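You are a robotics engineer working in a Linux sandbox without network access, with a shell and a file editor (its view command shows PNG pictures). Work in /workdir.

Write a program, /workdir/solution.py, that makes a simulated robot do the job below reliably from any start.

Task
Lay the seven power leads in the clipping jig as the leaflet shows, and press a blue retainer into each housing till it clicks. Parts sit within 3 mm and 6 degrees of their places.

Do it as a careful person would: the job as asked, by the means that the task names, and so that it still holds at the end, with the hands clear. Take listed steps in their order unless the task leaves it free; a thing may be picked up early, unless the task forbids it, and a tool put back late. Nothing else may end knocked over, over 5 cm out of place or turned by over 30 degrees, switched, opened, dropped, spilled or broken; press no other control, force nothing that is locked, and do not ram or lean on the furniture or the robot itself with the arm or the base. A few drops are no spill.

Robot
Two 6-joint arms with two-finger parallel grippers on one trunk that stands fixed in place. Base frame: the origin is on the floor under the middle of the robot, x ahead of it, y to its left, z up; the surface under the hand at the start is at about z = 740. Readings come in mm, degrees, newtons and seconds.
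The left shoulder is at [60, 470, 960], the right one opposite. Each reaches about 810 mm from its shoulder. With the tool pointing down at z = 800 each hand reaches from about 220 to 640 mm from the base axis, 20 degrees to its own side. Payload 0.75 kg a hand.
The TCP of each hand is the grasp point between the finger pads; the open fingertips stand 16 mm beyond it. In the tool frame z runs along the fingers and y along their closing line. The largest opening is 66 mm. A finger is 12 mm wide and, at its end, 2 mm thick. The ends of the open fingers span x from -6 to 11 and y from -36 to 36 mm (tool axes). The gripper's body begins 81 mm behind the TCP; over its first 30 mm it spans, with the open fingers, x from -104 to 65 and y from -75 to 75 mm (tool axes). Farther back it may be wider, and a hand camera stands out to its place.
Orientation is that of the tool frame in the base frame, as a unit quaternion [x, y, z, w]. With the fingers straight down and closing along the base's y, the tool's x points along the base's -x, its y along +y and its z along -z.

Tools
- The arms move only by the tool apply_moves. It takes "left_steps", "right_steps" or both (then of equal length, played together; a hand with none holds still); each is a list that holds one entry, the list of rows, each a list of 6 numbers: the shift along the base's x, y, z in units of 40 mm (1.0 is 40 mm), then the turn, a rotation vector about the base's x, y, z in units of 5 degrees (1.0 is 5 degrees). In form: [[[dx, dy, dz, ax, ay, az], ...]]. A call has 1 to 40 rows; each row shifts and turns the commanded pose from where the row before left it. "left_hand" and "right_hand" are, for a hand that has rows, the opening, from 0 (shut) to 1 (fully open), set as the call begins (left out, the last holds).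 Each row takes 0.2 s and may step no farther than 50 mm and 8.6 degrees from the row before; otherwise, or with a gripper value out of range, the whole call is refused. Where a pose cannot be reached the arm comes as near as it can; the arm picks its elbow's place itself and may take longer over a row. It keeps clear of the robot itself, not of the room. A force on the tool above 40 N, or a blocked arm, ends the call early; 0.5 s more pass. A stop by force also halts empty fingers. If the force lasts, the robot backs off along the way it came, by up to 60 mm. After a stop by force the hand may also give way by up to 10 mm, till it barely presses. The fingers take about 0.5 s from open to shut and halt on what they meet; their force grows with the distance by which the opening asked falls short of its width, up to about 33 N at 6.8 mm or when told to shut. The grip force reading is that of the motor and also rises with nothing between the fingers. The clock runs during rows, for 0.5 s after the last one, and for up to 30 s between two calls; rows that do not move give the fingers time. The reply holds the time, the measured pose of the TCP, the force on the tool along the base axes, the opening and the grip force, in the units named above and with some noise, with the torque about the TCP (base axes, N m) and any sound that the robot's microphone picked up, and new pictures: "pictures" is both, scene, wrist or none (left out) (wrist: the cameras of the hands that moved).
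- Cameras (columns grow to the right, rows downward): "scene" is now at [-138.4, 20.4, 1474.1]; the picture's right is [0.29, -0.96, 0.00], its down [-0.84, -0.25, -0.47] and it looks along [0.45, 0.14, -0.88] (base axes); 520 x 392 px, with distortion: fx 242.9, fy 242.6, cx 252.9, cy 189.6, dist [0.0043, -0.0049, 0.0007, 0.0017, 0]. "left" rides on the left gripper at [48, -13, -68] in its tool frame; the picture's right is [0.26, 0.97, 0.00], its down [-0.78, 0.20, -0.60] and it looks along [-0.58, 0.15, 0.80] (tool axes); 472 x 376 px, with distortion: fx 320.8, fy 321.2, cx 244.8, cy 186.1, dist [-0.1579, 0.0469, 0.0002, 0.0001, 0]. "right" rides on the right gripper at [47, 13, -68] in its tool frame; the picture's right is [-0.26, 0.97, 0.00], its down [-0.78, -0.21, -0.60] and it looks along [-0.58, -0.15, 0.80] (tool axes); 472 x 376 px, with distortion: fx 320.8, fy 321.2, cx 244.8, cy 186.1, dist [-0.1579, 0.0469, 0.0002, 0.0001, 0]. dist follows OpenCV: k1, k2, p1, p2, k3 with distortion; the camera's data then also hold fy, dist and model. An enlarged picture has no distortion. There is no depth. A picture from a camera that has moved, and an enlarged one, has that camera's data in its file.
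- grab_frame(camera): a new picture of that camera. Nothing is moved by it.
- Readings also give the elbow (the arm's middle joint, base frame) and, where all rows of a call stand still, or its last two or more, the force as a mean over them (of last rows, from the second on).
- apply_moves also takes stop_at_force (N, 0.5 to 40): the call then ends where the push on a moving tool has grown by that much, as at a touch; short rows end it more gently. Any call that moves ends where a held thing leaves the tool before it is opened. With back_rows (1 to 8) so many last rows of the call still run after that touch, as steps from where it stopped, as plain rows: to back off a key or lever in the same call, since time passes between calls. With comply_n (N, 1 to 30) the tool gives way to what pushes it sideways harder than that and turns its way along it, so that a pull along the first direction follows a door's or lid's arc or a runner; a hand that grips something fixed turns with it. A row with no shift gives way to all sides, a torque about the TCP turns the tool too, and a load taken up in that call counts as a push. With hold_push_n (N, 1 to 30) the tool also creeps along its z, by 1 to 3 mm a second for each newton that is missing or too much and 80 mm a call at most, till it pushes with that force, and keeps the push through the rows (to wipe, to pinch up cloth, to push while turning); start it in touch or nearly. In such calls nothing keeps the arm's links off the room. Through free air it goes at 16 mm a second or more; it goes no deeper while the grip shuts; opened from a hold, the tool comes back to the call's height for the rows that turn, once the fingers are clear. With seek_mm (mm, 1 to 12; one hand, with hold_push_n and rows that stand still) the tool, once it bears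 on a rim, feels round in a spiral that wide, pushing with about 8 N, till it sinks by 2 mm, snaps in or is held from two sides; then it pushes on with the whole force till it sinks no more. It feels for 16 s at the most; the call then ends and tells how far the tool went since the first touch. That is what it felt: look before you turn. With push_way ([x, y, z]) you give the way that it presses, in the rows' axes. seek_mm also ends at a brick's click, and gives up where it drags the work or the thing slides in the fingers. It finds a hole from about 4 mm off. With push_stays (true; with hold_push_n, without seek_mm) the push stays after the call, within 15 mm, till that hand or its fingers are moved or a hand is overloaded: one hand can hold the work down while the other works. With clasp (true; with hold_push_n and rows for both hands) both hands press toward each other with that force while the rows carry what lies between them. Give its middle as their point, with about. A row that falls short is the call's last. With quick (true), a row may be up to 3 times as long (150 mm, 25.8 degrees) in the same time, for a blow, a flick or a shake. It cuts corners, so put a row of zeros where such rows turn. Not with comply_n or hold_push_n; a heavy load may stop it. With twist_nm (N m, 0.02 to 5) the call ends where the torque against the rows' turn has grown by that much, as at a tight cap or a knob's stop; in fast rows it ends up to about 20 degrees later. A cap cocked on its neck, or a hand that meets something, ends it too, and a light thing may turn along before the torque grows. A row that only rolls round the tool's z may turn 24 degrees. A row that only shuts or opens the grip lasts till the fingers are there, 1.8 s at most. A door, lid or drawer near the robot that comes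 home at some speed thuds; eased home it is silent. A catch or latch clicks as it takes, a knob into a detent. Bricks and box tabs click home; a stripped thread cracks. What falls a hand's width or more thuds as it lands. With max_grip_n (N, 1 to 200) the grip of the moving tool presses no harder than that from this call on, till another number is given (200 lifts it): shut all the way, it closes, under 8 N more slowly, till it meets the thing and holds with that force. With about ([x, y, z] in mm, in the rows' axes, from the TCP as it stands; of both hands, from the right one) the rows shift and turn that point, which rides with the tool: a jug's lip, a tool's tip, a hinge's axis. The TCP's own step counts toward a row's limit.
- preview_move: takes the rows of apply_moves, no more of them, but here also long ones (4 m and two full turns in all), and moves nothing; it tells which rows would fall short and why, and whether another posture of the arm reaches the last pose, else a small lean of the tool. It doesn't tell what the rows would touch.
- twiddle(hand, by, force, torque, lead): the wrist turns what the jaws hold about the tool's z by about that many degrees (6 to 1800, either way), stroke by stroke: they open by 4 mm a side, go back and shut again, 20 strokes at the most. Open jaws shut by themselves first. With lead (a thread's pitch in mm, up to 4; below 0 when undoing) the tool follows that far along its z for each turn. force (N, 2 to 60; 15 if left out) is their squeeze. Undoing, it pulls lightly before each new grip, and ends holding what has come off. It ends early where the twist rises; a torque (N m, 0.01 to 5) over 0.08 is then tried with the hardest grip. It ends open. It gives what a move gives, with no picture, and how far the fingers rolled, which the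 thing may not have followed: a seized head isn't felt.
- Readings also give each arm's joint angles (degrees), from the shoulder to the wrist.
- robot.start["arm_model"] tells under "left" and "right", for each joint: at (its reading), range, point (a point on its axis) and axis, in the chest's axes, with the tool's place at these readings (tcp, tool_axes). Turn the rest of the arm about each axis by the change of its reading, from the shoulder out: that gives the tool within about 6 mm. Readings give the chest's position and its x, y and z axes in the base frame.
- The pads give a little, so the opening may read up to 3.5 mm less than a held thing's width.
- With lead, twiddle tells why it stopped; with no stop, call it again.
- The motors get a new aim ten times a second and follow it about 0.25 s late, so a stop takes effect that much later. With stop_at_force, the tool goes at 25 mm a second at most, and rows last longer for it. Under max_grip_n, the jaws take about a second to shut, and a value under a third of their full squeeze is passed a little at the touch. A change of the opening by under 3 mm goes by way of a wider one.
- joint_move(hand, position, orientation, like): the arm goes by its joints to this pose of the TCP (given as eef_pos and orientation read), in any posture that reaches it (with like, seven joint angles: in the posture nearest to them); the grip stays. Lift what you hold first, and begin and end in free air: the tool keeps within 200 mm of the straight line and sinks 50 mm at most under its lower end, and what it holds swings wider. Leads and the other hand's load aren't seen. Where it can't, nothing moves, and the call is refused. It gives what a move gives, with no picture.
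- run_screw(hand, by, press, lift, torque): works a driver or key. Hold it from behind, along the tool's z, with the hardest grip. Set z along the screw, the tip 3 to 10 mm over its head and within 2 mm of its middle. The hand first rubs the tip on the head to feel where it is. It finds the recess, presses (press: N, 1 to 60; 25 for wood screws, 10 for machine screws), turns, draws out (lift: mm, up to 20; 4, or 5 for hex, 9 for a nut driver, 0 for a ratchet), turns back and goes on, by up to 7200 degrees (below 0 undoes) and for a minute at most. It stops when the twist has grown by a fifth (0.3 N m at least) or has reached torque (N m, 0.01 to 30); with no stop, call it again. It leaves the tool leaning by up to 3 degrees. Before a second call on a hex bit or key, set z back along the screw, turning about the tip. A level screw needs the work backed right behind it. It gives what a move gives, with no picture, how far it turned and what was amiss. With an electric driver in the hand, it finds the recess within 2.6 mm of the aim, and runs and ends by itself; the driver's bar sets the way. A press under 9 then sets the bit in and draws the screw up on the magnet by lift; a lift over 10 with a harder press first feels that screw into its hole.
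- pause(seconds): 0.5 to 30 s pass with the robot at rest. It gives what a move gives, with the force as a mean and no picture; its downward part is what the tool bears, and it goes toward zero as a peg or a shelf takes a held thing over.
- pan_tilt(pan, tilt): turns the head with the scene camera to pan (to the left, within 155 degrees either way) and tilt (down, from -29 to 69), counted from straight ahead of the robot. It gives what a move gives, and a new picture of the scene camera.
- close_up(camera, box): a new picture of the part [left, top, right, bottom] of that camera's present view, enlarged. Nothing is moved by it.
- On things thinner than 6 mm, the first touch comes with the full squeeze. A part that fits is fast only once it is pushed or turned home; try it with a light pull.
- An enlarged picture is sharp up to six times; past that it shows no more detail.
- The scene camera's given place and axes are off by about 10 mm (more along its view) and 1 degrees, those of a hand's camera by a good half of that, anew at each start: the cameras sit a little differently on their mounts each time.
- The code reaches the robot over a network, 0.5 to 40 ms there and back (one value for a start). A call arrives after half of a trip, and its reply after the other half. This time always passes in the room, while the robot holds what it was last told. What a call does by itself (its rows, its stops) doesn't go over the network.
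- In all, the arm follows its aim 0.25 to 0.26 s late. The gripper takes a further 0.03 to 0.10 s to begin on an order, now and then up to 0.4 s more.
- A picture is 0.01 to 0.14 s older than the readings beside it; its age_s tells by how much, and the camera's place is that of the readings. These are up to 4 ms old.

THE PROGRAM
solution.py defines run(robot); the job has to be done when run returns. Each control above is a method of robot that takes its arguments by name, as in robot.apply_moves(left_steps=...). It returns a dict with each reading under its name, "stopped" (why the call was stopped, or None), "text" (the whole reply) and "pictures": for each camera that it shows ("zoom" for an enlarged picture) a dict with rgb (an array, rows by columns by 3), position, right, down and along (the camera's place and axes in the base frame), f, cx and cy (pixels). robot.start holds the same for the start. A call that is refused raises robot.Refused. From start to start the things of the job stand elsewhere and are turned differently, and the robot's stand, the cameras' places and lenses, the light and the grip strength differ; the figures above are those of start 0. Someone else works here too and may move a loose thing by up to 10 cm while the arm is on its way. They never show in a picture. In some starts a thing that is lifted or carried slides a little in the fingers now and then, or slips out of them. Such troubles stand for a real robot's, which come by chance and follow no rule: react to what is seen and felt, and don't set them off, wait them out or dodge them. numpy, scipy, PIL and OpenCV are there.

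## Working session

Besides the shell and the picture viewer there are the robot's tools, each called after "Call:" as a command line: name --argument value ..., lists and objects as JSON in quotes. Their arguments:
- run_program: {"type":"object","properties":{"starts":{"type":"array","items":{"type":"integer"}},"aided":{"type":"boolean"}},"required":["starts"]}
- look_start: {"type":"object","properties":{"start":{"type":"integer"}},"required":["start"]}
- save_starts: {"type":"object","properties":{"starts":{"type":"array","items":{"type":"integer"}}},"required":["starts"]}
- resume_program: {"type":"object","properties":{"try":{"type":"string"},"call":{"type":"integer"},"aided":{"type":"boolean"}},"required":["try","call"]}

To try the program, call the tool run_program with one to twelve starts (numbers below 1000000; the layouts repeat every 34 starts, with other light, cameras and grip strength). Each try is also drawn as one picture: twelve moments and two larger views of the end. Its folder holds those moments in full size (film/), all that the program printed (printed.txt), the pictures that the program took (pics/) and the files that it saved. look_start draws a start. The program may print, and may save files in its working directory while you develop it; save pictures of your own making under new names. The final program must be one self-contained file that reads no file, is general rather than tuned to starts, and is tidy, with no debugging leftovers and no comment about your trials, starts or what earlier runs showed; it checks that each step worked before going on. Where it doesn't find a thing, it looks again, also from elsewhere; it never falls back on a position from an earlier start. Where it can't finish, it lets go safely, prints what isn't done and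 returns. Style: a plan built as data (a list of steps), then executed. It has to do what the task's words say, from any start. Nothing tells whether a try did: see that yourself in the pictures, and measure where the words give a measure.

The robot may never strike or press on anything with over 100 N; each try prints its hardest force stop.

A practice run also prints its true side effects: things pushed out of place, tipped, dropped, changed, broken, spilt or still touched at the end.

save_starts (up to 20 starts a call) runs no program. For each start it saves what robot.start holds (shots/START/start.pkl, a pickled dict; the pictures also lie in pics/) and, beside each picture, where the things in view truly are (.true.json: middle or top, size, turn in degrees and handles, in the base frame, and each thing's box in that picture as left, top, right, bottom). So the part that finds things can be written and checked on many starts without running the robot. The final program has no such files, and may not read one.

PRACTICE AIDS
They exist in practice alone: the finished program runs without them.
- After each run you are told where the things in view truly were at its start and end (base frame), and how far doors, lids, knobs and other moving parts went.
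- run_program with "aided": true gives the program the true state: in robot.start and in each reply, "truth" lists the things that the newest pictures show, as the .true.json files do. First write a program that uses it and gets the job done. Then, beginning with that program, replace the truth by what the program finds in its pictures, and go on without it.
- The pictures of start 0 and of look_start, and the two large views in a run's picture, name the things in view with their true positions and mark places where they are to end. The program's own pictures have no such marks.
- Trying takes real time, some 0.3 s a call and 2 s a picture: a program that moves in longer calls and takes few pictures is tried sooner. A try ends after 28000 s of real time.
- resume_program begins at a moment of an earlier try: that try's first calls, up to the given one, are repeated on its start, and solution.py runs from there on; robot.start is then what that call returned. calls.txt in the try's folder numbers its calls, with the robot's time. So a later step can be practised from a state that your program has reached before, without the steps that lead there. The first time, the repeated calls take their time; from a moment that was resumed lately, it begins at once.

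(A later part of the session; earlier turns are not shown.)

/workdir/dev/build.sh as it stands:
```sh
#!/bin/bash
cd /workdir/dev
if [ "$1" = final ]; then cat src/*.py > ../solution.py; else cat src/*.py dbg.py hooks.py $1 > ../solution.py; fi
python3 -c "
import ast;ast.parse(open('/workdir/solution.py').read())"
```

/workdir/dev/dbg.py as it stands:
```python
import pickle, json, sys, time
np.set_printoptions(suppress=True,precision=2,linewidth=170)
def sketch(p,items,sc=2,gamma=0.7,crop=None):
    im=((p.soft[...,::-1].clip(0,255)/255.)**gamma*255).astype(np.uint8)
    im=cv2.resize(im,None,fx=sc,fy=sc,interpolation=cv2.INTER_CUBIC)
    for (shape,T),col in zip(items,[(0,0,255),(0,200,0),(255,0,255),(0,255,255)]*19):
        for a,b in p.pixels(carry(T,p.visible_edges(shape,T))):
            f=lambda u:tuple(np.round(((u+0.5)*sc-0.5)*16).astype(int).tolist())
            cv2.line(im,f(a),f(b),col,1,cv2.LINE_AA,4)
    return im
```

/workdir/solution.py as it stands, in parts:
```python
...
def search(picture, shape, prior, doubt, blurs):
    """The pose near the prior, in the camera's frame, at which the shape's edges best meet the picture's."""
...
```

```bash
cd /workdir; cat dev/src/4_arm.py
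```

```text
# ---------------------------------------------------------------- the arms

SIDES = {"left": 1, "right": -1}
UPPER_ARM, FOREARM, WRIST_TO_TCP = np.array([60.0, 0, 300]), 300.0, 199.75
JOINT_AXES = (2, 1, 1, 0, 1, 0)
JOINT_RANGES = np.array([(-170, -99, 2, -155, -95, -155), (170, 70, 172, 155, 115, 155)])
STIFFNESS = np.array([1250, 5500, 5000, 1200, 2300, 200])       # N mm for each degree that a joint is off its aim
FULL_STRETCH = 604.0                # from shoulder to wrist
STRAIGHT_WRIST = np.array([0, 0, 0, 0, 60, 0])
CRUISE = 80                         # the fingertips' height for swings
FLANGE = frame(np.array([[0, 0, 1], [0, 1, 0], [-1, 0, 0]]), (WRIST_TO_TCP, 0, 0))
DOWN = turn("y", 180)
DECK = np.array([176, 846])         # the front and the top of the robot's own deck, in the base frame
GRIPPER_BACK = np.array([(65, y, -86) for y in (-20, 20)] + [(31, y, -56) for y in (-50, 50)]
                        + [(33, 0, z) for z in range(-70, -230, -15)])


def shoulder(side):
    return np.array([60, 470 * SIDES[side], 960])


def reading_signs(side):
    return np.array([-1, 1, 1, -1, 1, -1]) if side == "left" else np.ones(6)


def links(side, angles):
    """The poses of the six links and of the tool in the base frame."""
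    steps = (shift(*shoulder(side)) @ turn("z", angles[0]), turn("y", angles[1]),
             shift(*UPPER_ARM) @ turn("y", angles[2] - 90), shift(FOREARM) @ turn("x", angles[3]),
             turn("y", angles[4]), turn("x", angles[5]), FLANGE)
    poses = [steps[0]]
    for step in steps[1:]:
        poses.append(poses[-1] @ step)
    return poses


def joint_angles(side, pose, near):
    """The joint angles, with the wrist in the posture nearest to `near`, that come closest to a tool pose."""
    wrist = pose @ inverse(FLANGE)
    x, y, z = wrist[:3, 3] - shoulder(side)
    upper, knee = np.linalg.norm(UPPER_ARM), np.arctan2(UPPER_ARM[0], UPPER_ARM[2])
    span = np.clip(np.linalg.norm((x, y, z)), 100, FULL_STRETCH)
    lift = np.arctan2(np.hypot(x, y), z) - np.arccos((upper ** 2 + span ** 2 - FOREARM ** 2) / (2 * upper * span))
    bend = np.pi - np.arccos((upper ** 2 + FOREARM ** 2 - span ** 2) / (2 * upper * FOREARM))
    arm = np.degrees([np.arctan2(y, x), lift - knee, bend + knee])
    rest = inverse(turn("z", arm[0]) @ turn("y", arm[1] + arm[2] - 90)) @ wrist
    hand = np.degrees([np.arctan2(rest[1, 0], -rest[2, 0]), np.arccos(rest[0, 0].clip(-1, 1)),
                       np.arctan2(rest[0, 1], rest[0, 2])])
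    changes = [(option - near[3:] + 180) % 360 - 180 for option in (hand, hand * (1, -1, 1) + (180, 0, 180))]
    return np.r_[arm, near[3:] + min(changes, key=np.linalg.norm)]


def torques(side, angles, force, point):
    """The joint torques that a force causes at a point given in the tool's frame."""
    poses = links(side, angles)
    return np.array([np.cross(carry(poses[-1], point) - pose[:3, 3], force) @ pose[:3, axis]
                     for pose, axis in zip(poses, JOINT_AXES)])


def levers(side, angles):
    """The lever that the hand's weight has on each joint."""
    return torques(side, angles, (0, 0, -1), (0, 0, 100 - WRIST_TO_TCP))


def slackness(side, angles):
    """How far each joint sags from its aim, and how far friction holds it back."""
    lever = levers(side, angles) / 100
    return (lever * (0, 0.245, 0.125, 0.7, 0.5, 0),
            lever * (0, 0.12, 0.06, 0, 0, 0) + (0.14, 0.26, 0.26, 0.1, 0.17, 0.15))


def stated_pose(side, reply):
    return frame(Rotation.from_quat(reply[side + "_orientation"]).as_matrix(), reply[side + "_eef_pos"])


def read_angles(side, reply):
    """The joint angles, refined by the tool's pose and the elbow's place, which are read more finely."""
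    told, tool = np.delete(reply[side + "_joint angles"], 2) * reading_signs(side), stated_pose(side, reply)

    def misfit(angles):
        poses = links(side, angles)
        return np.r_[difference(tool, poses[-1]) / (0.08, 0.08, 0.08, 0.05, 0.05, 0.05), (angles - told) / 0.04,
                     (poses[2][:3, 3] - reply[side + "_elbow"]) / 0.08]

    return told - np.linalg.lstsq(slopes(misfit, told), misfit(told), rcond=None)[0]


def between(start, end, share):
    """Interpolates two tool poses, with the fingertips on a straight line."""
    start, end = start @ shift(z=TIP), end @ shift(z=TIP)
    return start @ motion(difference(start, end) * share) @ shift(z=-TIP)


class Hand:
    """One arm. It learns, from what its camera sees, how its true pose departs from its readings."""

    # the jig's pose, the joints' zeros, the give of four joints under the hand's weight, the tool's seat
    FIRST_DOUBT = spread(14, 14, 2, 0.1, 0.1, 0.8, 1, 1, 1, 2.5, 2.5, 2.5, 0.4, 0.4, 1, 1, 3, 3, 3, 0.7, 0.7, 0.7)
    DRIFT = spread(0, 0, 0, 0, 0, 0, 0.03, 0.03, 0.04, 0.1, 0.1, 0.1, 0, 0, 0, 0, 0.15, 0.15, 0.15, 0, 0, 0)

    def __init__(self, robot, side):
        self.robot, self.side = robot, side
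        self.errors, self.doubt = np.zeros(22), self.FIRST_DOUBT
        self.base = np.eye(4)       # the base frame in the jig's frame, as the scene camera saw it
        self.snapped = False        # whether the last sound of a retainer was that of snapping in
        self.note(robot.start)
        self.lens, self.last_seen = Picture(robot.start["pictures"][side]), self.angles
        self.aim = stated_pose(side, self.reply)        # the commanded pose, in the base frame
        self.bias = np.zeros(3)     # by how much the arm has lately been missing the poses that it was sent to
        self.eye = inverse(self.aim) @ self.lens.pose
        self.parked = False
        self.load = None            # the kind of the thing that is held
        self.grip = None            # its pose in the tool's frame

    def note(self, reply):
        self.reply, self.angles = reply, read_angles(self.side, reply)
        self.opening = reply[self.side + "_gripper_width"]
        self.listen(reply)

    def listen(self, reply):
        heard = str(reply.get("heard", ""))
        if "snap" in heard or "pop" in heard:
            self.snapped = heard.rfind("snap") > heard.rfind("pop")

    # ---- true poses

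    def forget(self):
        self.errors, self.doubt = np.zeros(22), self.FIRST_DOUBT

    def offsets(self, angles, errors):
        loads = (levers(self.side, angles)[1:5] - (450, 330, 0, 40)) / (200, 200, 60, 60)
        return errors[6:12] + np.r_[0, errors[12:16] * loads, 0]

    def pose_at(self, angles, errors):
        tool = links(self.side, angles + self.offsets(angles, errors))[-1]
        return motion(errors[:6]) @ self.base @ tool @ motion(errors[16:])

    @property
    def pose(self):
        return self.pose_at(self.angles, self.errors)

    @property
    def holding(self):
        return self.load is not None and self.load.width - 5 < self.opening < self.load.width + 3

    def nominal(self, pose):
        return inverse(motion(self.errors[:6]) @ self.base) @ pose @ inverse(motion(self.errors[16:]))

    def angles_for(self, pose, near):
        offsets = self.offsets(near, self.errors)
        bent = joint_angles(self.side, self.nominal(pose), near + offsets)
        return bent - self.offsets(bent - offsets, self.errors)

    def stretch(self, pose):
        return np.linalg.norm(carry(self.nominal(pose), (0, 0, -WRIST_TO_TCP)) - shoulder(self.side))

    def strain(self, pose):
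        """How awkward a tool pose is: far out, with the wrist in line or bent hard, near the deck, or impossible."""
        stretch, nominal = self.stretch(pose), self.nominal(pose)
        if stretch > FULL_STRETCH - 1:
            return np.inf
        angles = joint_angles(self.side, nominal, STRAIGHT_WRIST) - self.errors[6:12]
        lift, bend, spin = angles[1], abs(angles[4]), abs(angles[5])
        room = min((carry(tool, GRIPPER_BACK)[:, ::2] - DECK).max(1).min()
                   for tool in (nominal, links(self.side, angles)[-1]))
        if room < -4 or lift > JOINT_RANGES[1, 1]:
            return np.inf
        excesses = np.array([stretch - 580, 230 - stretch, lift - 64, 22 - bend, bend - 100, spin - 135, 6 - room])
        return np.square(excesses.clip(0)) @ (0.025, 0.1, 1, 0.03, 0.2, 0.2, 0.5)

    def winds_up(self, start, end):
        """Whether the short way round between two tool poses leads across the last joint's stop."""
        first, last = (joint_angles(self.side, self.nominal(pose), STRAIGHT_WRIST) for pose in (start, end))
        return abs(heading(inverse(start @ DOWN) @ end @ DOWN)) > 30 and abs(first[5] - last[5]) > 170

    # ---- moving

    def trace(self, start, poses, pace):
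        """Joint angles, one set for each row, along straight lines through the poses."""
        path, here = [start], self.pose_at(start, self.errors)
        for there in poses:
            change = difference(here @ shift(z=TIP), there @ shift(z=TIP))
            rows = np.ceil(max(np.linalg.norm(change[:3]) / pace, np.linalg.norm(change[3:]) / 4, 1))
            for share in np.arange(1, rows + 1) / rows:
                angles = self.angles_for(between(here, there, share), path[-1])
                count = int(np.abs(angles - path[-1]).max() // 8) + 1
                path += list(np.linspace(path[-1], angles, count + 1)[1:])
            here = there
        return path[1:]

    def aimed_angles(self):
        return joint_angles(self.side, shift(*self.bias) @ self.aim, self.angles)

    def aim_for(self, angles):
        return shift(*-self.bias) @ links(self.side, angles)[-1]

    def move(self, *poses, pace=20, **options):
        """Goes through the poses, aiming past each joint's sag and friction, and eases into the last."""
        path = self.trace(self.angles, poses, pace)
        before = path[-2] if len(path) > 1 else self.angles
        if distance(links(self.side, before)[-1], links(self.side, path[-1])[-1]) > 4:
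            path[-1:] = [before + share * (path[-1] - before) for share in (0.55, 0.85, 0.96, 1)]
        at, aims = self.angles, []
        sag, friction = slackness(self.side, at)
        ways = ((self.aimed_angles() + sag - at) / friction).clip(-1, 1)
        for angles in path:
            goes = np.abs(angles - at) > 0.04
            ways, at = np.where(goes, np.sign(angles - at), ways), np.where(goes, angles, at)
            sag, friction = slackness(self.side, at)
            aims.append(self.aim_for(at - sag + ways * friction))
        self.send(aims, **options)
        return path[-1]

    def send(self, aims, **options):
        """Commands poses of the base frame, in rows that are short enough."""
        rows = []
        for start, end in zip([self.aim] + aims, aims):
            rotation = Rotation.from_matrix(end[:3, :3] @ start[:3, :3].T)
            row = np.r_[(end - start)[:3, 3] / 40, rotation.as_rotvec(degrees=True) / 5]
            count = int(max(np.linalg.norm(row[:3]), np.linalg.norm(row[3:]) / 1.6)) + 1
            rows += [(row / count).round(6).tolist()] * count
        self.aim, self.parked = aims[-1], False
        for first in range(0, len(rows), 40):
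            self.note(self.robot.apply_moves(**{self.side + "_steps": [rows[first:first + 40]]}, **options))
            self.heed_stop()

    def heed_stop(self):
        reason = self.reply["stopped"] or next((key for key in self.reply if "out of reach" in key), None)
        if reason:
            self.bias = np.zeros(3)
            self.aim = self.aim_for(self.angles - slackness(self.side, self.angles)[0])
            raise Setback(f"the {self.side} hand was stopped: {reason}")

    def glide(self, *poses, pace=20, **options):
        """A move through free air, by which the arm's bias is learnt."""
        wanted = links(self.side, self.move(*poses, pace=pace, **options))[-1]
        miss = carry(links(self.side, self.angles)[-1] - wanted, (0, 0, TIP))
        if np.abs(miss).max() > 8:
            raise Setback(f"something is in the {self.side} hand's way")
        self.bias = (self.bias + 0.55 * miss.clip(-3, 3)).clip(-4, 4)

    def settle(self, pose, tolerance, tries=4):
        """Corrects till the fingertips are within the tolerance, given along the jig's axes."""
        def miss():
            return np.abs(carry(self.pose - pose, (0, 0, TIP)))

        for _ in range(tries):
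            if (miss() > tolerance).any():
                self.glide(pose, pace=4)
        if (miss() > np.array(tolerance) + 3).any():
            raise Setback(f"the {self.side} hand does not get to its place")

    def nudge(self, step):
        """Shifts the aim, along the jig's axes. It is precise while no joint turns back."""
        self.send([shift(*self.base[:3, :3].T @ step) @ self.aim])

    def ease(self, pose):
        """A short, precise step toward a pose: no joint turns back, so that friction stays as it is."""
        def miss(angles):
            return difference(pose @ shift(z=TIP), self.pose_at(angles, self.errors) @ shift(z=TIP))

        aimed = self.aimed_angles()
        ways = np.sign(aimed + slackness(self.side, self.angles)[0] - self.angles)
        steps, _ = nnls(slopes(miss, self.angles) * ways, -miss(self.angles))
        self.send([self.aim_for(aimed + share * ways * steps) for share in (0.6, 1)])

    def lean(self, slack, force):
        """Pushes with a force, given in the jig's axes: each joint's aim departs from `slack` as far as that takes."""
        start = self.aimed_angles()
        end = slack + torques(self.side, self.angles, self.base[:3, :3].T @ force, (0, 0, TIP)) / STIFFNESS
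        count = int(np.abs(end - start).max() // 0.5) + 1
        self.send([self.aim_for(angles) for angles in np.linspace(start, end, count + 1)[1:]])

    def relax(self):
        """Aims at the middle of each joint's friction, so that the hand neither presses nor creeps."""
        self.send([self.aim_for(self.angles - slackness(self.side, self.angles)[0])])

    def swing(self, angles):
        """Goes by the joints; both ends have to be well above the table."""
        pose = links(self.side, angles)[-1]
        order = dict(hand=self.side, position=pose[:3, 3].tolist(),
                     orientation=Rotation.from_matrix(pose[:3, :3]).as_quat().tolist(),
                     like=np.insert(angles * reading_signs(self.side), 2, 0).tolist())
        for _ in range(4):
            with suppress(self.robot.Refused):
                self.note(self.robot.joint_move(**order))
                break
        else:
            raise Setback(f"the {self.side} arm finds no way")
        self.aim, self.bias, self.parked = pose, np.zeros(3), False
        self.heed_stop()

    def swing_to(self, *poses):
        """Swings to above the first pose, in a posture from which the joints can follow all the others."""
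        height = carry(poses[0], (0, 0, TIP))[2]
        backward = poses[-2::-1] + (shift(z=max(0, CRUISE - height)) @ poses[0],)
        paths = [np.array(self.trace(self.angles_for(poses[-1], np.array([0, 0, 0, roll, bend, spin])), backward, 30))
                 for roll, bend, spin in ((0, 60, 0), (0, -60, 0), (180, 60, 180), (-180, 60, -180))]
        excess = [np.abs(path - path.clip(*JOINT_RANGES))[:, 3:].max() for path in paths]
        self.rise()
        self.swing(paths[np.argmin(excess)][-1])

    def rise(self):
        height = carry(self.pose, (0, 0, TIP))[2]
        if height < CRUISE - 10:
            self.move(shift(z=CRUISE - height) @ self.pose, pace=25)

    def park(self):
        if not self.parked:
            self.rise()
            self.swing(joint_angles(self.side, shift(330, 480 * SIDES[self.side], 930) @ DOWN, STRAIGHT_WRIST))
            self.parked = True

    def opened(self, opening):
        """The option of a move that sets the fingers."""
        return {self.side + "_hand": min(opening / FULL_OPENING, 1)}

    def fingers(self, opening, rows=2):
        parked = self.parked
        self.send([self.aim] * rows, **self.opened(opening))
        self.parked = parked

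    # ---- seeing

    def look(self, others=(), at=None, zoom=1):
        """A picture from the hand's camera, enlarged round a point if one is given.

        `others` are the (shape, pose) of the things that are known to be in view.
        """
        if at is None:
            reply = self.robot.grab_frame(camera=self.side)
        else:
            middle, size = self.lens.pixels(carry(inverse(self.pose @ self.eye), at)), self.lens.size / zoom
            corner = (middle - size / 2).clip(0, self.lens.size - size)
            reply = self.robot.close_up(camera=self.side, box=np.r_[corner, corner + size].astype(int).tolist())
        self.listen(reply)
        picture = Picture(reply["pictures"][self.side if at is None else "zoom"])
        picture.pose, picture.grain = self.pose @ self.eye, (1 + zoom) / 2
        own = [(FINGERS[side], shift(y=side * self.opening / 2)) for side in (-1, 1)]
        own += [(self.load.shape, self.grip)] if self.load else []
        picture.screens = ([(shape, inverse(self.eye) @ pose) for shape, pose in own]
                           + [(shape, inverse(picture.pose) @ pose) for shape, pose in others])
        self.doubt = self.doubt + self.DRIFT * (0.2 + np.abs(self.angles - self.last_seen).sum() / 30)
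        self.last_seen = self.angles
        return picture

    def observe(self, picture, shape, pose, own_doubt, least, blurs=(), first=False):
        """Fits a shape expected at a pose and, if the picture bears it out, learns from it and returns the fit.

        At a `first` look at the jig, one nest may be taken for the next; the plate's sides then decide.
        """
        def seen(errors):
            return inverse(self.pose_at(self.angles, errors) @ self.eye) @ pose

        prior = seen(self.errors)
        jacobian = slopes(lambda errors: difference(prior, seen(errors)), self.errors)
        doubt = jacobian @ self.doubt @ jacobian.T + own_doubt
        found = fit(picture, shape, prior, doubt, blurs)
        if first:
            fits = [found] + [fit(picture, shape, prior, doubt, blurs, start=found.pose @ shift(y=y))
                              for y in (-NEST_PITCH, NEST_PITCH)]
            found = max(fits, key=lambda candidate: candidate.support + spans_plate(picture, candidate.pose))
        if not found.holds(least) or first and not spans_plate(picture, found.pose):
            return None
        gain = self.doubt @ jacobian.T @ np.linalg.inv(doubt)
        change = gain @ found.change
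        self.errors = self.errors + change
        self.doubt = self.doubt - gain @ (doubt - found.doubt) @ gain.T + spread(*0.08 * change)
        picture.pose = self.pose @ self.eye
        return found

    def find_fingers(self):
        """Measures where the camera sits by the outline of the open fingers; tells how well that went."""
        picture, outline = self.look(), Outline(self.opening)
        picture.screens = []
        prior = inverse(self.eye)
        found = fit(picture, outline, prior, camera_doubt(prior, (6, 6, 12), (0.5, 0.5, 1.2)), blurs=(15, 9, 5, 2))
        if found.support > 0.8:
            self.eye = inverse(found.pose)
        return found.support > 0.8


class Outline:
    """The outline of both fingers, which nothing hides."""

    def __init__(self, opening):
        self.edges = np.vstack([FINGERS[side].edges + (0, side * opening / 2, 0) for side in (-1, 1)])

    @staticmethod
    def hides(points, _eye):
        return np.zeros(len(points), bool)
```

```bash
cd /workdir; sed -n 1,270p dev/src/6_job.py
```

```text
# ---------------------------------------------------------------- the job

EMPTY, LAID, STARTED, CLIPPED = range(4)        # a nest's states; started: its retainer is in, but has not clicked
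CARRY_HEIGHT = 28                   # of a carried thing's underside
LANE = -85                          # things are carried to their nests along this x, over the flat plate
FIXED = spread(0.05, 0.05, 0.05, 0.02, 0.02, 0.02)
IN_A_NEST = spread(0.5, 0.4, 0.1, 0.2, 0.2, 1)
NEAR_A_NEST = spread(1.5, 1, 1.5, 4, 4, 2)
IN_THE_FINGERS = spread(2.5, 0.4, 2.5, 1.5, 8, 1.5)
ANYHOW = spread(3.5, 3.5, 1.5, 7, 7, 9)
LYING_FLAT = spread(1.5, 1.5, 1.5, 0.5, 0.5, 2)
ROUGHLY = spread(4, 4, 8, 2, 2, 1.5)
CALIBRATION_VIEWS = (               # height, y, yaw, pitch, how far the view is trusted, the blurs of the search
    (190, 50, 0, 10, ROUGHLY, (15, 9, 5, 2)), (125, 50, 5, 20, FIXED, (15, 9, 5, 2)),
    (90, 45, 20, 35, FIXED, (9, 5, 2)), (100, 120, -15, 20, FIXED, (9, 5, 2)), (80, 90, 0, 30, FIXED, (5, 2)))
SEARCH_TURNS = ([(0, 0), (0, 18), (0, -18), (180, 0)]         # yaw and roll
                + [(sign * yaw, 0) for yaw in (90, 30, 60, 120, 150) for sign in (1, -1)])
LOOKOUTS = ((-90, 0), (-220, 0), (-200, 220), (-30, 270), (-200, -220), (-30, -270), (100, 250), (100, -250))


def at_height(pose, height):
    return shift(z=height - pose[2, 3]) @ pose


def levelled(pose):
    return shift(*pose[:3, 3]) @ turn("z", heading(pose))


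def along_sight(picture, pose, deviation):
    """The covariance of a pose that is in doubt along the camera's line of sight."""
    sight = np.r_[carry(inverse(pose), picture.pose[:3, 3]), 0, 0, 0]
    return np.outer(sight, sight) * deviation ** 2 / (sight @ sight)


def retainer_gap(picture, seat):
    """How far a retainer is from home, told by where its blue begins; `seat` is in the camera's frame."""
    top = carry(seat, RETAINER_TOP)
    if picture.shows(top, picture.screens[:2]).mean() < 0.75:
        raise Setback("a finger hides the retainer's place")
    if not picture.is_blue(top):
        return np.inf
    gaps = np.arange(16, -6, -0.25)
    tints = picture.tints(carry(seat, block(HEEL[0] - gaps, (-7, 0, 7), (0,))).reshape(-1, 3, 3))
    return gaps[2 + (tints[4:] - tints[:-4]).argmax()]


def is_pale(picture, housing):
    """Whether no blue shows where a housing was fitted: by their edges alone, a nest's rails may pass for one."""
    points = np.vstack([block((3, 18, 32), (-7, 7), (16.75,)), (36, 0, 7)])
    return picture.tints(carry(housing, points)[:, None]).max() < 0.18


class Job:
    def __init__(self, robot):
        self.robot = robot
        self.hands = [Hand(robot, side) for side in SIDES]
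        self.gazes = cycle(((3, 50), (-8, 54), (14, 46)))        # pans and tilts of the head
        self.asides = {side: cycle((0, -45, 25)) for side in SIDES}     # shifts of the views for calibration
        self.scene_pose = None
        self.states = dict.fromkeys(NESTS, EMPTY)
        self.loose = None           # the things that lie about; None while a survey is due
        self.taken = []             # the things as they lay when they were picked up
        self.misses = []            # where a thing was expected and not found
        self.way = None             # the way that was begun last
        self.failed = []            # the ways that led to a setback
        self.checked = set()        # the nests that have been looked at since anything was last handled

    def furniture(self):
        """The shapes and poses of the parts in the jig."""
        return ([(HOUSING, nest_pose(nest)) for nest in NESTS if self.states[nest] >= LAID]
                + [(RETAINER, nest_pose(nest) @ SEATED) for nest in NESTS if self.states[nest] >= STARTED])

    def make_way(self, hand):
        for other in self.hands:
            if other is not hand:
                other.park()

    def nearer_hand(self, point):
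        return min(self.hands, key=lambda hand: np.linalg.norm(carry(hand.base, shoulder(hand.side)) - point))

    # ---- finding things

    def survey(self):
        """Finds the jig and the loose things with the head's camera."""
        self.make_way(None)
        if self.scene_pose is None:
            pan, down = next(self.gazes)
            self.robot.pan_tilt(pan=pan, tilt=down)
        wide = Picture(self.robot.grab_frame(camera="scene")["pictures"]["scene"])
        middle = np.rint(wide.pixels(carry(inverse(wide.pose), (450, 70, TABLE_IN_BASE)))).astype(int).tolist()
        corners = product(range(middle[0] - 165, middle[0] + 150, 108), (middle[1] - 81, middle[1]))
        picture = stitch([self.robot.close_up(camera="scene", box=[u, v, u + 112, v + 84])["pictures"]["zoom"]
                          for u, v in corners])
        if self.scene_pose is None:
            jig, self.scene_pose = locate_jig(picture)
            for hand in self.hands:
                hand.base = inverse(jig)
        picture.pose, self.loose = self.scene_pose, []
        self.take_stock(Overhead(picture, (-380, 270), (-450, 450)))

    def scan(self, kind):
        """Looks for a thing that the head's camera does not show, with the hands' cameras."""
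        for x, y in LOOKOUTS:
            if not self.stock(kind):
                hand = self.nearer_hand((x, y, 0))
                self.make_way(hand)
                hand.swing_to(viewpoint(hand, (x, y, 0), 170, 0, 0))
                hand.fingers(FULL_OPENING)
                self.take_stock(Overhead(hand.look(), (x - 140, x + 140), (y - 180, y + 180)))

    def take_stock(self, overhead):
        for kind in (LEAD, CLIP):
            known = [pose for shape, pose in self.furniture() if shape is kind.shape]
            known += [thing.pose for thing in self.stock(kind)]
            for score, pose in sightings(overhead, kind):
                misses = sum(miss.kind is kind and kind.apart(pose, miss.pose) < 12 for miss in self.misses)
                if (misses < 3 or score >= kind.clear) and all(kind.apart(pose, other) > 17 for other in known):
                    self.loose.append(Thing(kind, pose, misses + 2 * (score < kind.clear)))

    def stock(self, kind):
        if self.loose is None:
            self.survey()
        return [thing for thing in self.loose if thing.kind is kind]

    def strays(self, kind, nest):
        """The loose things that lie at or on their place in a nest."""
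        return [thing for thing in self.stock(kind) if kind.apart(thing.pose, kind.place(nest)) < 26]

    def calibrate(self, side):
        """Learns where a hand and its camera truly are, from the fingers and from views of the jig."""
        hand, sign, aside = self.hands[list(SIDES).index(side)], SIDES[side], next(self.asides[side])
        self.make_way(None)
        hand.forget()
        if aside:
            hand.swing_to(viewpoint(hand, (-100, sign * (280 + aside), 0), 190, 0, 0))
        hand.fingers(FULL_OPENING)
        if not hand.find_fingers():
            raise Setback(f"the {side} hand's camera does not show its fingers")
        for height, y, yaw, pitch, doubt, blurs in CALIBRATION_VIEWS:
            hand.swing_to(viewpoint(hand, (-30, sign * (y + aside), 0), height, yaw * sign, pitch))
            hand.fingers(FULL_OPENING, rows=1)
            found = hand.observe(hand.look(), JIG, np.eye(4), doubt, 0.66, blurs, first=doubt is ROUGHLY)
            if not found or found.surprise > 14:
                raise Setback(f"the {side} hand's camera does not show the jig where it should be")

    def spot(self, hand, thing):
        """Finds a thing that lies near its expected place with the hand's camera, turned however it may be."""
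        kind, picture = thing.kind, hand.look(self.furniture())
        x, y, _ = carry(thing.pose, kind.shape.middle)
        guesses = [pose for _, pose in sightings(Overhead(picture, (x - 70, x + 70), (y - 70, y + 70)), kind)
                   if kind.apart(pose, thing.pose) < 25] + [thing.pose]
        fits = []
        for yaw, roll in SEARCH_TURNS:
            for pose in (kind.laid(guess, yaw, roll) for guess in guesses):
                fits.append(kind.locate(picture, pose, ANYHOW + along_sight(picture, pose, 6), (9, 5, 2)))
            best = max(fits, key=lambda found: found.merit)
            if best.merit > 0.7:
                break
        self.measure(hand, thing, picture.pose @ best.pose)

    def measure(self, hand, thing, expected):
        """Sets a thing's pose by an enlarged picture; it is taken to lie flat unless the picture speaks against it."""
        kind = thing.kind
        picture = hand.look(self.furniture(), carry(expected, kind.shape.middle), kind.zoom)
        depth = along_sight(picture, expected, 3)
        found = kind.locate(picture, expected, ANYHOW / 4 + depth, (5, 2))
        flat = kind.locate(picture, levelled(picture.pose @ found.pose), LYING_FLAT + depth)
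        if flat.support > found.support - 0.06:
            found = flat
        if not found.holds(0.73):
            self.misses.append(thing)
            raise Setback(f"the {kind.name} is not where it was seen")
        thing.pose = picture.pose @ found.pose

    # ---- choosing what to fetch, and how

    def choose(self, kind, nest):
        """The thing to fetch for a nest, such that the others that still need one are well served too."""
        self.scan(kind)
        things = self.strays(kind, nest) or self.stock(kind)
        if not things:
            raise Setback(f"no loose {kind.name} is to be seen")
        things, costs = [thing for thing in things if thing.doubts == min(other.doubts for other in things)], []
        for n in [nest] + [n for n in NESTS if n != nest and self.states[n] <= self.states[nest]]:
            ends = leaning(kind, kind.place(n))
            limit = best_way(self.hands, kind, ends[0][1] @ shift(-60), ends).cost + RELAY_COST
            costs.append([min(best_way(self.hands, kind, thing.pose, ends).cost, limit, 500)
                          + (distance(thing.pose, nest_pose(n)) / 120) ** 2 - 1000 * (n == nest)
                          - 100 * (thing in self.strays(kind, n)) for thing in things])
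        costs[0] = [cost + 200 * any(map(thing.would_drag, things)) for cost, thing in zip(costs[0], things)]
        return things[linear_sum_assignment(costs)[1][0]]

    def free_spots(self, thing):
        """Poses at which a thing may be put down for a while."""
        kind, others = thing.kind, [other for other in self.loose if other is not thing]
        vacated = [at_height(levelled(gone.pose), TABLE) for gone in self.taken
                   if gone.kind is LEAD and ground(*gone.pose[:2, 3]) == TABLE]
        if kind is LEAD:
            spots = vacated + [shift(LANE, y) for y in range(-120, 121, 10)
                               if all(abs(y - n * NEST_PITCH) > 35 for n in NESTS if self.states[n] >= LAID)]
        else:
            spots = [shift(*pose[:3, 3]) @ turn("z", yaw) for pose in vacated for yaw in range(-60, 61, 30)]
        return [spot for spot in spots if all(kind.apart(spot, other.pose) > 50 for other in others)]

    def plan_way(self, thing, ends):
        """The easiest way to one of the ends, or the first leg of a relay where that is easier."""
        kind = thing.kind
        way = best_way(self.hands, kind, thing.pose, ends, self.failed)
        if way.cost > RELAY_COST:
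            stops = []
            for spot in self.free_spots(thing):
                onward = best_way(self.hands, kind, spot, ends).cost + RELAY_COST + abs(heading(spot)) / 20
                poses = leaning(LEAD, spot) if kind is LEAD else [(0, spot)]
                stops += [(onward + cost, pose) for cost, pose in poses]
            if stops:
                stops.sort(key=lambda stop: stop[0])
                leg = best_way(self.hands, kind, thing.pose, stops, self.failed, relay=True)
                way = leg if leg.cost < way.cost else way
        if way.cost == np.inf:
            self.misses.append(thing)
            raise Setback(f"no hand can take that {kind.name} to its place")
        return way

    # ---- handling things

    def fetch(self, kind, nest):
        """Brings a thing to the lane before a nest; tells the way by which it is to go on."""
        thing, self.checked = self.choose(kind, nest), set()
        for _ in range(6):
            way = self.way = self.plan_way(thing, leaning(kind, kind.place(nest)))
            if self.approach(thing, way):
                self.pick(thing, way)
                way.hand.glide(*(pose @ inverse(way.hand.grip) for pose in self.route(thing.pose, way)))
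                if not way.relay:
                    return way
                self.put_down(way.hand, way.end)
                thing = Thing(kind, at_height(levelled(way.end), ground(*way.end[:2, 3])))
                self.loose.append(thing)
        raise Setback(f"no {kind.name} could be brought to the jig")

    @staticmethod
    def route(start, way):
        """The poses through which a thing is carried."""
        start, end = at_height(start, CARRY_HEIGHT), at_height(way.end, CARRY_HEIGHT)
        return [start, shift(min(0, LANE - start[0, 3])) @ start, end if way.relay else shift(LANE - end[0, 3]) @ end]

    def approach(self, thing, way):
        """Brings the open hand before a thing and looks at it; tells whether the way still suits it."""
        hand, expected = way.hand, thing.pose @ way.skew
        self.make_way(hand)
        view = standoff(hand, expected @ way.grasp, VIEW_GAP)
        hand.swing_to(view, *(pose @ way.grasp for pose in self.route(expected, way) + [way.end]))
        hand.glide(view, **hand.opened(53))
        self.spot(hand, thing)
        return (hand.strain(thing.pose @ way.skew @ way.grasp) < hand.strain(expected @ way.grasp) + 10
                and np.linalg.norm(difference(expected, thing.pose @ way.skew)[3:]) < 25)

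    def pick(self, thing, way):
        hand, kind = way.hand, thing.kind

        def grasp():
            pose = thing.pose @ way.skew @ way.grasp
            tips = carry(pose, block((-TIP_HALF_WIDTH, TIP_HALF_WIDTH), (-16, 16), (TIP,)))
            floor = carry(thing.pose, kind.shape.corners)[:, 2].min()
            return shift(z=max(0, floor + 1 - tips[:, 2].min())) @ pose

        hand.glide(standoff(hand, grasp(), 15), pace=10, **hand.opened(kind.width + 10))
        self.measure(hand, thing, thing.pose)
```

```bash
cd /workdir; sed -n 271,520p dev/src/6_job.py
```

```text
        hand.glide(shift(z=0.5) @ grasp(), pace=5)
        hand.settle(grasp(), (1.2, 1.5, 1.2))
        thing.pose = thing.pose @ way.skew
        hand.load, hand.grip = kind, inverse(hand.pose) @ thing.pose
        self.loose.remove(thing)
        self.taken.append(thing)
        hand.fingers(0, rows=4)
        if not hand.holding:
            raise Setback(f"the fingers did not close on the {kind.name}")
        hand.glide(shift(z=CARRY_HEIGHT - thing.pose[2, 3]) @ hand.pose, pace=10)
        self.check_grip(hand)

    def check_grip(self, hand):
        """Measures how the load sits in the fingers, which hold it square and in their middle."""
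        pitch = np.degrees(np.arctan2(-hand.grip[2, 0], hand.grip[0, 0]))
        hand.grip = shift(hand.grip[0, 3], 0, hand.grip[2, 3]) @ turn("y", pitch)
        picture = hand.look(self.furniture(), carry(hand.pose @ hand.grip, hand.load.shape.middle), hand.load.zoom)
        found = fit(picture, hand.load.shape, inverse(hand.eye) @ hand.grip, IN_THE_FINGERS, (5, 2))
        if not hand.holding or not found.holds(0.6):
            raise Setback(f"the {hand.load.name} is not seen in the fingers")
        hand.grip = hand.eye @ found.pose
        return picture

    def take_bearings(self, hand):
        """Corrects a hand's pose by the jig or, where too little of that is in view, by the nearest housings."""
        housings = sorted(((shape, pose, IN_A_NEST) for shape, pose in self.furniture() if shape is HOUSING),
                          key=lambda mark: distance(mark[1], hand.pose))
        picture = hand.look(self.furniture())
        if not any(hand.observe(picture, *mark, 0.6, (5, 2)) for mark in [(JIG, np.eye(4), FIXED)] + housings[:2]):
            raise Setback(f"the {hand.side} hand's camera does not show the jig")

    def put_down(self, hand, pose):
        hand.glide(shift(z=12) @ pose @ inverse(hand.grip), pace=10)
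        self.check_grip(hand)
        hand.move(shift(z=-0.5) @ pose @ inverse(hand.grip), pace=3)
        hand.relax()
        self.let_go(hand)

    @staticmethod
    def let_go(hand):
        """Opens the fingers where they are and draws them back."""
        width, hand.load = hand.load.width, None
        hand.fingers(width + 14 - 15 * abs(hand.pose[2, 1]), rows=3)       # a leaning finger opens toward the rails
        hand.glide(standoff(hand, hand.pose, 40), pace=10)

    # ---- the steps

    def lay(self, nest):
        """Sees to it that a lead lies in a nest."""
        if self.states[nest] == EMPTY and self.strays(LEAD, nest):
            hand = self.inspect(nest)
            if self.states[nest] == EMPTY:
                with suppress(Setback):
                    self.spot(hand, self.strays(LEAD, nest)[0])
        if self.states[nest] == EMPTY:
            self.lower(nest)
        if self.states[nest] == EMPTY:
            raise Setback(f"the lead does not sit in nest {nest}")

    def lower(self, nest):
        way = self.fetch(LEAD, nest)
        hand = way.hand

        def tool(x, z):
            return shift(x - 0.3 * max(z, 0), 0, z) @ way.end @ inverse(hand.grip)

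        def height():
            return (hand.pose @ hand.grip - way.end)[2, 3]

        for x in (-0.2, 0.2, -0.7):         # the tail may catch on the hooks, or the nose rub on the bar
            hand.glide(tool(x - 5, CARRY_HEIGHT), pace=15)
            self.take_bearings(hand)
            self.check_grip(hand)
            hand.glide(tool(x - 1.5, 17), pace=5)
            for z in (12.5, 9, 6, 3, 0, -1):
                if height() < z + 7:
                    hand.ease(tool(x, z))
            if height() < 1.5:
                break
        hand.relax()
        self.let_go(hand)
        self.examine(hand, nest, LAID)

    def clip(self, nest):
        """Sees to it that the housing in a nest has a retainer that has clicked home."""
        if self.states[nest] == STARTED or self.states[nest] == LAID and self.strays(CLIP, nest):
            self.inspect(nest)
        if self.states[nest] == LAID:
            self.insert(nest)
        if self.states[nest] == STARTED:
            self.press(nest)
        if self.states[nest] in (LAID, STARTED):
            raise Setback(f"no retainer has clicked home in nest {nest}")

    def insert(self, nest):
        way = self.fetch(CLIP, nest)
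        hand, goal = way.hand, carry(way.end, PRONGS)
        shortfall = carry(CLIP.place(nest), PRONGS)[0] - goal[0]       # a retainer that leans much is only started
        seat = shift(shortfall) @ way.end
        self.take_bearings(hand)
        self.check_grip(hand)
        hand.snapped = False
        for y, z in ((0, 0), (0, 0), (0, 0.9), (0, -0.9), (0.9, 0), (-0.9, 0)):
            hand.glide(shift(-42, 0, 4) @ seat @ inverse(hand.grip), pace=10)
            hand.glide(shift(-27, y, z) @ seat @ inverse(hand.grip), pace=4)
            self.take_bearings(hand)
            hand.observe(self.check_grip(hand), HOUSING, nest_pose(nest), IN_A_NEST, 0.6)
            if self.creep(hand, carry(hand.grip, PRONGS), goal + (0, y, z), shortfall - 11) > shortfall - 7:
                break
        else:
            hand.glide(shift(-27, 0, 4) @ seat @ inverse(hand.grip), pace=8)
            raise Setback(f"the retainer does not enter the housing in nest {nest}")
        self.states[nest] = STARTED
        if shortfall < 1:
            self.push_home(hand)
        self.let_go(hand)
        self.examine(hand, nest, CLIPPED if hand.snapped else STARTED)

    def press(self, nest):
        """Pushes a started retainer home with the shut fingertips."""
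        back = carry(nest_pose(nest) @ SEATED, HEEL + (0, 0, 1))
        hand, corner = self.nearer_hand(back), np.array([-TIP_HALF_WIDTH, 0, TIP])
        poses = [shift(*back) @ lean @ shift(*-corner) for lean in leans_toward(hand, back, 0, 35)]
        pose = min(poses[:14], key=lambda pose: hand.strain(shift(3) @ pose) + abs(heading(pose @ DOWN)) / 5)
        self.make_way(hand)
        self.checked = set()
        hand.swing_to(shift(-35, 0, 30) @ pose, pose)
        hand.glide(shift(-35, 0, 30) @ pose)
        self.take_bearings(hand)
        hand.glide(shift(-35, 0, 4) @ pose, pace=8, **hand.opened(0))
        hand.glide(shift(-20) @ pose, pace=4)
        hand.snapped = False
        self.creep(hand, corner, back, -3)
        self.push_home(hand)
        hand.move(shift(-10) @ pose, shift(-20, 0, 35) @ pose, pace=10)
        self.examine(hand, nest, CLIPPED)

    @staticmethod
    def creep(hand, point, goal, free):
        """Moves a point of the tool along x till it is at the goal or held up; tells by how much it is past it.

        It is steered back to its line as long as that is below `free`.
        """
        misses = [carry(hand.pose, point) - goal]
        for _ in range(20):
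            x, y, z = misses[-1]
            held_up = len(misses) > 3 and (x < misses[-3][0] + 1.2 or max(abs(y), abs(z)) > 3)
            if x > 0.3 or hand.snapped or held_up:
                break
            steering = np.clip((-0.6 * y, -0.6 * z), -1.5, 1.5) * (x < free)
            hand.nudge((2, *steering))
            misses.append(carry(hand.pose, point) - goal)
        return misses[-1][0]

    @staticmethod
    def push_home(hand):
        """Pushes ever harder till the click."""
        slack = hand.aimed_angles()
        for force in (1.5, 3, 5, 7, 10):
            if not hand.snapped:
                hand.lean(slack, (force, 0, 0))

    def check(self, nest):
        if nest not in self.checked:
            self.inspect(nest)
            self.checked.add(nest)

    def inspect(self, nest):
        """Looks closely at what a nest holds; tells which hand did."""
        point = carry(nest_pose(nest), (5, 0, 0))
        hand = self.nearer_hand(point)
        pose = viewpoint(hand, point, 45, 0, 25)
        self.make_way(hand)
        if hand.parked or distance(hand.pose, pose) > 100:
            hand.swing_to(pose)
        hand.move(pose)
        self.examine(hand, nest, self.states[nest])
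        return hand

    def examine(self, hand, nest, expected):
        """Sets a nest's state by pictures from where the hand is."""
        hand.fingers(53)
        self.take_bearings(hand)
        picture, state = hand.look(self.furniture(), carry(nest_pose(nest), (8, 0, 10)), 2), EMPTY
        seated, housing = (LEAD.locate(picture, nest_pose(nest), doubt, (5, 2)) for doubt in (IN_A_NEST, NEAR_A_NEST))
        if seated.support > housing.support - 0.04:
            housing = seated
        in_place = (np.abs(housing.change[:3]) < 2).all() and np.linalg.norm(housing.change[3:]) < 5.5
        if housing.holds(0.68) and in_place and is_pale(picture, housing.pose):
            gap = retainer_gap(picture, housing.pose @ SEATED)
            state = LAID if gap > 12 else CLIPPED if expected == CLIPPED and gap < 1.3 else STARTED
        if min(state, STARTED) != min(expected, STARTED):
            self.loose = None
        self.states[nest] = state

    # ---- setbacks

    def recover(self):
        """Frees both hands after a setback: a held thing is put back where it came from, unless it is in place."""
        self.failed += [self.way] if self.way else []
        self.loose = self.way = None
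        for hand in self.hands:
            if hand.holding:
                pose, origin = hand.pose @ hand.grip, self.taken[-1].pose
                if all(distance(pose, hand.load.place(nest)) > 8 for nest in NESTS):
                    with suppress(Setback):
                        hand.move(*(at_height(at, CARRY_HEIGHT) @ inverse(hand.grip) for at in (pose, origin)))
                    with suppress(Setback):
                        hand.move(at_height(hand.pose @ hand.grip, origin[2, 3]) @ inverse(hand.grip), pace=5)
                        hand.relax()
            if hand.load:
                self.let_go(hand)

    def plan(self):
        """All leads, all retainers, a last look at each nest. A step that is listed again only makes up for a lapse."""
        order = sorted(NESTS, key=lambda nest: -abs(carry(inverse(self.hands[0].base), (0, nest * NEST_PITCH, 0))[1]))
        across = sorted(NESTS, reverse=order[-1] > order[0])
        leads, retainers = [("lay", nest) for nest in order], [("clip", nest) for nest in across]
        checks = [("check", nest) for nest in across[::-1]]
        return 2 * leads + 2 * retainers + 3 * (checks + leads + retainers) + checks


PREPARATION = [("survey",), ("calibrate", "right"), ("calibrate", "left")]


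def execute(job, steps, attempts=4):
    """Runs each step till it works or its attempts are used up; tells whether all of them worked."""
    worked = True
    for action, *arguments in steps:
        for _ in range(attempts):
            try:
                getattr(job, action)(*arguments)
                break
            except (Setback, job.robot.Refused) as trouble:
                print(f"{action}: {trouble}")
                with suppress(Setback, job.robot.Refused):
                    job.recover()
        else:
            worked = False
    return worked


def run(robot):
    job = Job(robot)
    if execute(job, PREPARATION, attempts=7):
        execute(job, job.plan())
    execute(job, [("make_way", None)])
    for nest, state in job.states.items():
        if state < CLIPPED:
            print(f"not done: nest {nest + 4} from the right lacks its {'retainer' if state else 'lead and retainer'}")
```

```bash
cd /workdir; dev/build.sh final; cp solution.py dev/final_v2.py; wc -l solution.py; awk 'length>120' solution.py | wc -l; python3 -m pyflakes solution.py 2>&1 | head; python3 - <<'E'
import ast,re,collections
src=open('/workdir/solution.py').read()
t=ast.parse(src)
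names=set()
for n in ast.walk(t):
    if isinstance(n,(ast.FunctionDef,ast.ClassDef)): names.add(n.name)
    elif isinstance(n,ast.Name) and isinstance(n.ctx,ast.Store): names.add(n.id)
    elif isinstance(n,ast.Attribute) and isinstance(n.ctx,ast.Store): names.add(n.attr)
    elif isinstance(n,ast.arg): names.add(n.arg)
    elif isinstance(n,ast.alias): names.add(n.asname or n.name)
words=collections.Counter(re.findall(r'\w+',src))
print([n for n in names if words[n]<2])
print([l for l in src.splitlines() if re.search(r'open\(|truth|pickle|debug|start \d|trial|print\(',l)])
E
```

```text
1569 solution.py
0
python3.13: No module named pyflakes
['_eye']
['                print(f"{action}: {trouble}")', '            print(f"not done: nest {nest + 4} from the right lacks its {\'retainer\' if state else \'lead and retainer\'}")']
```

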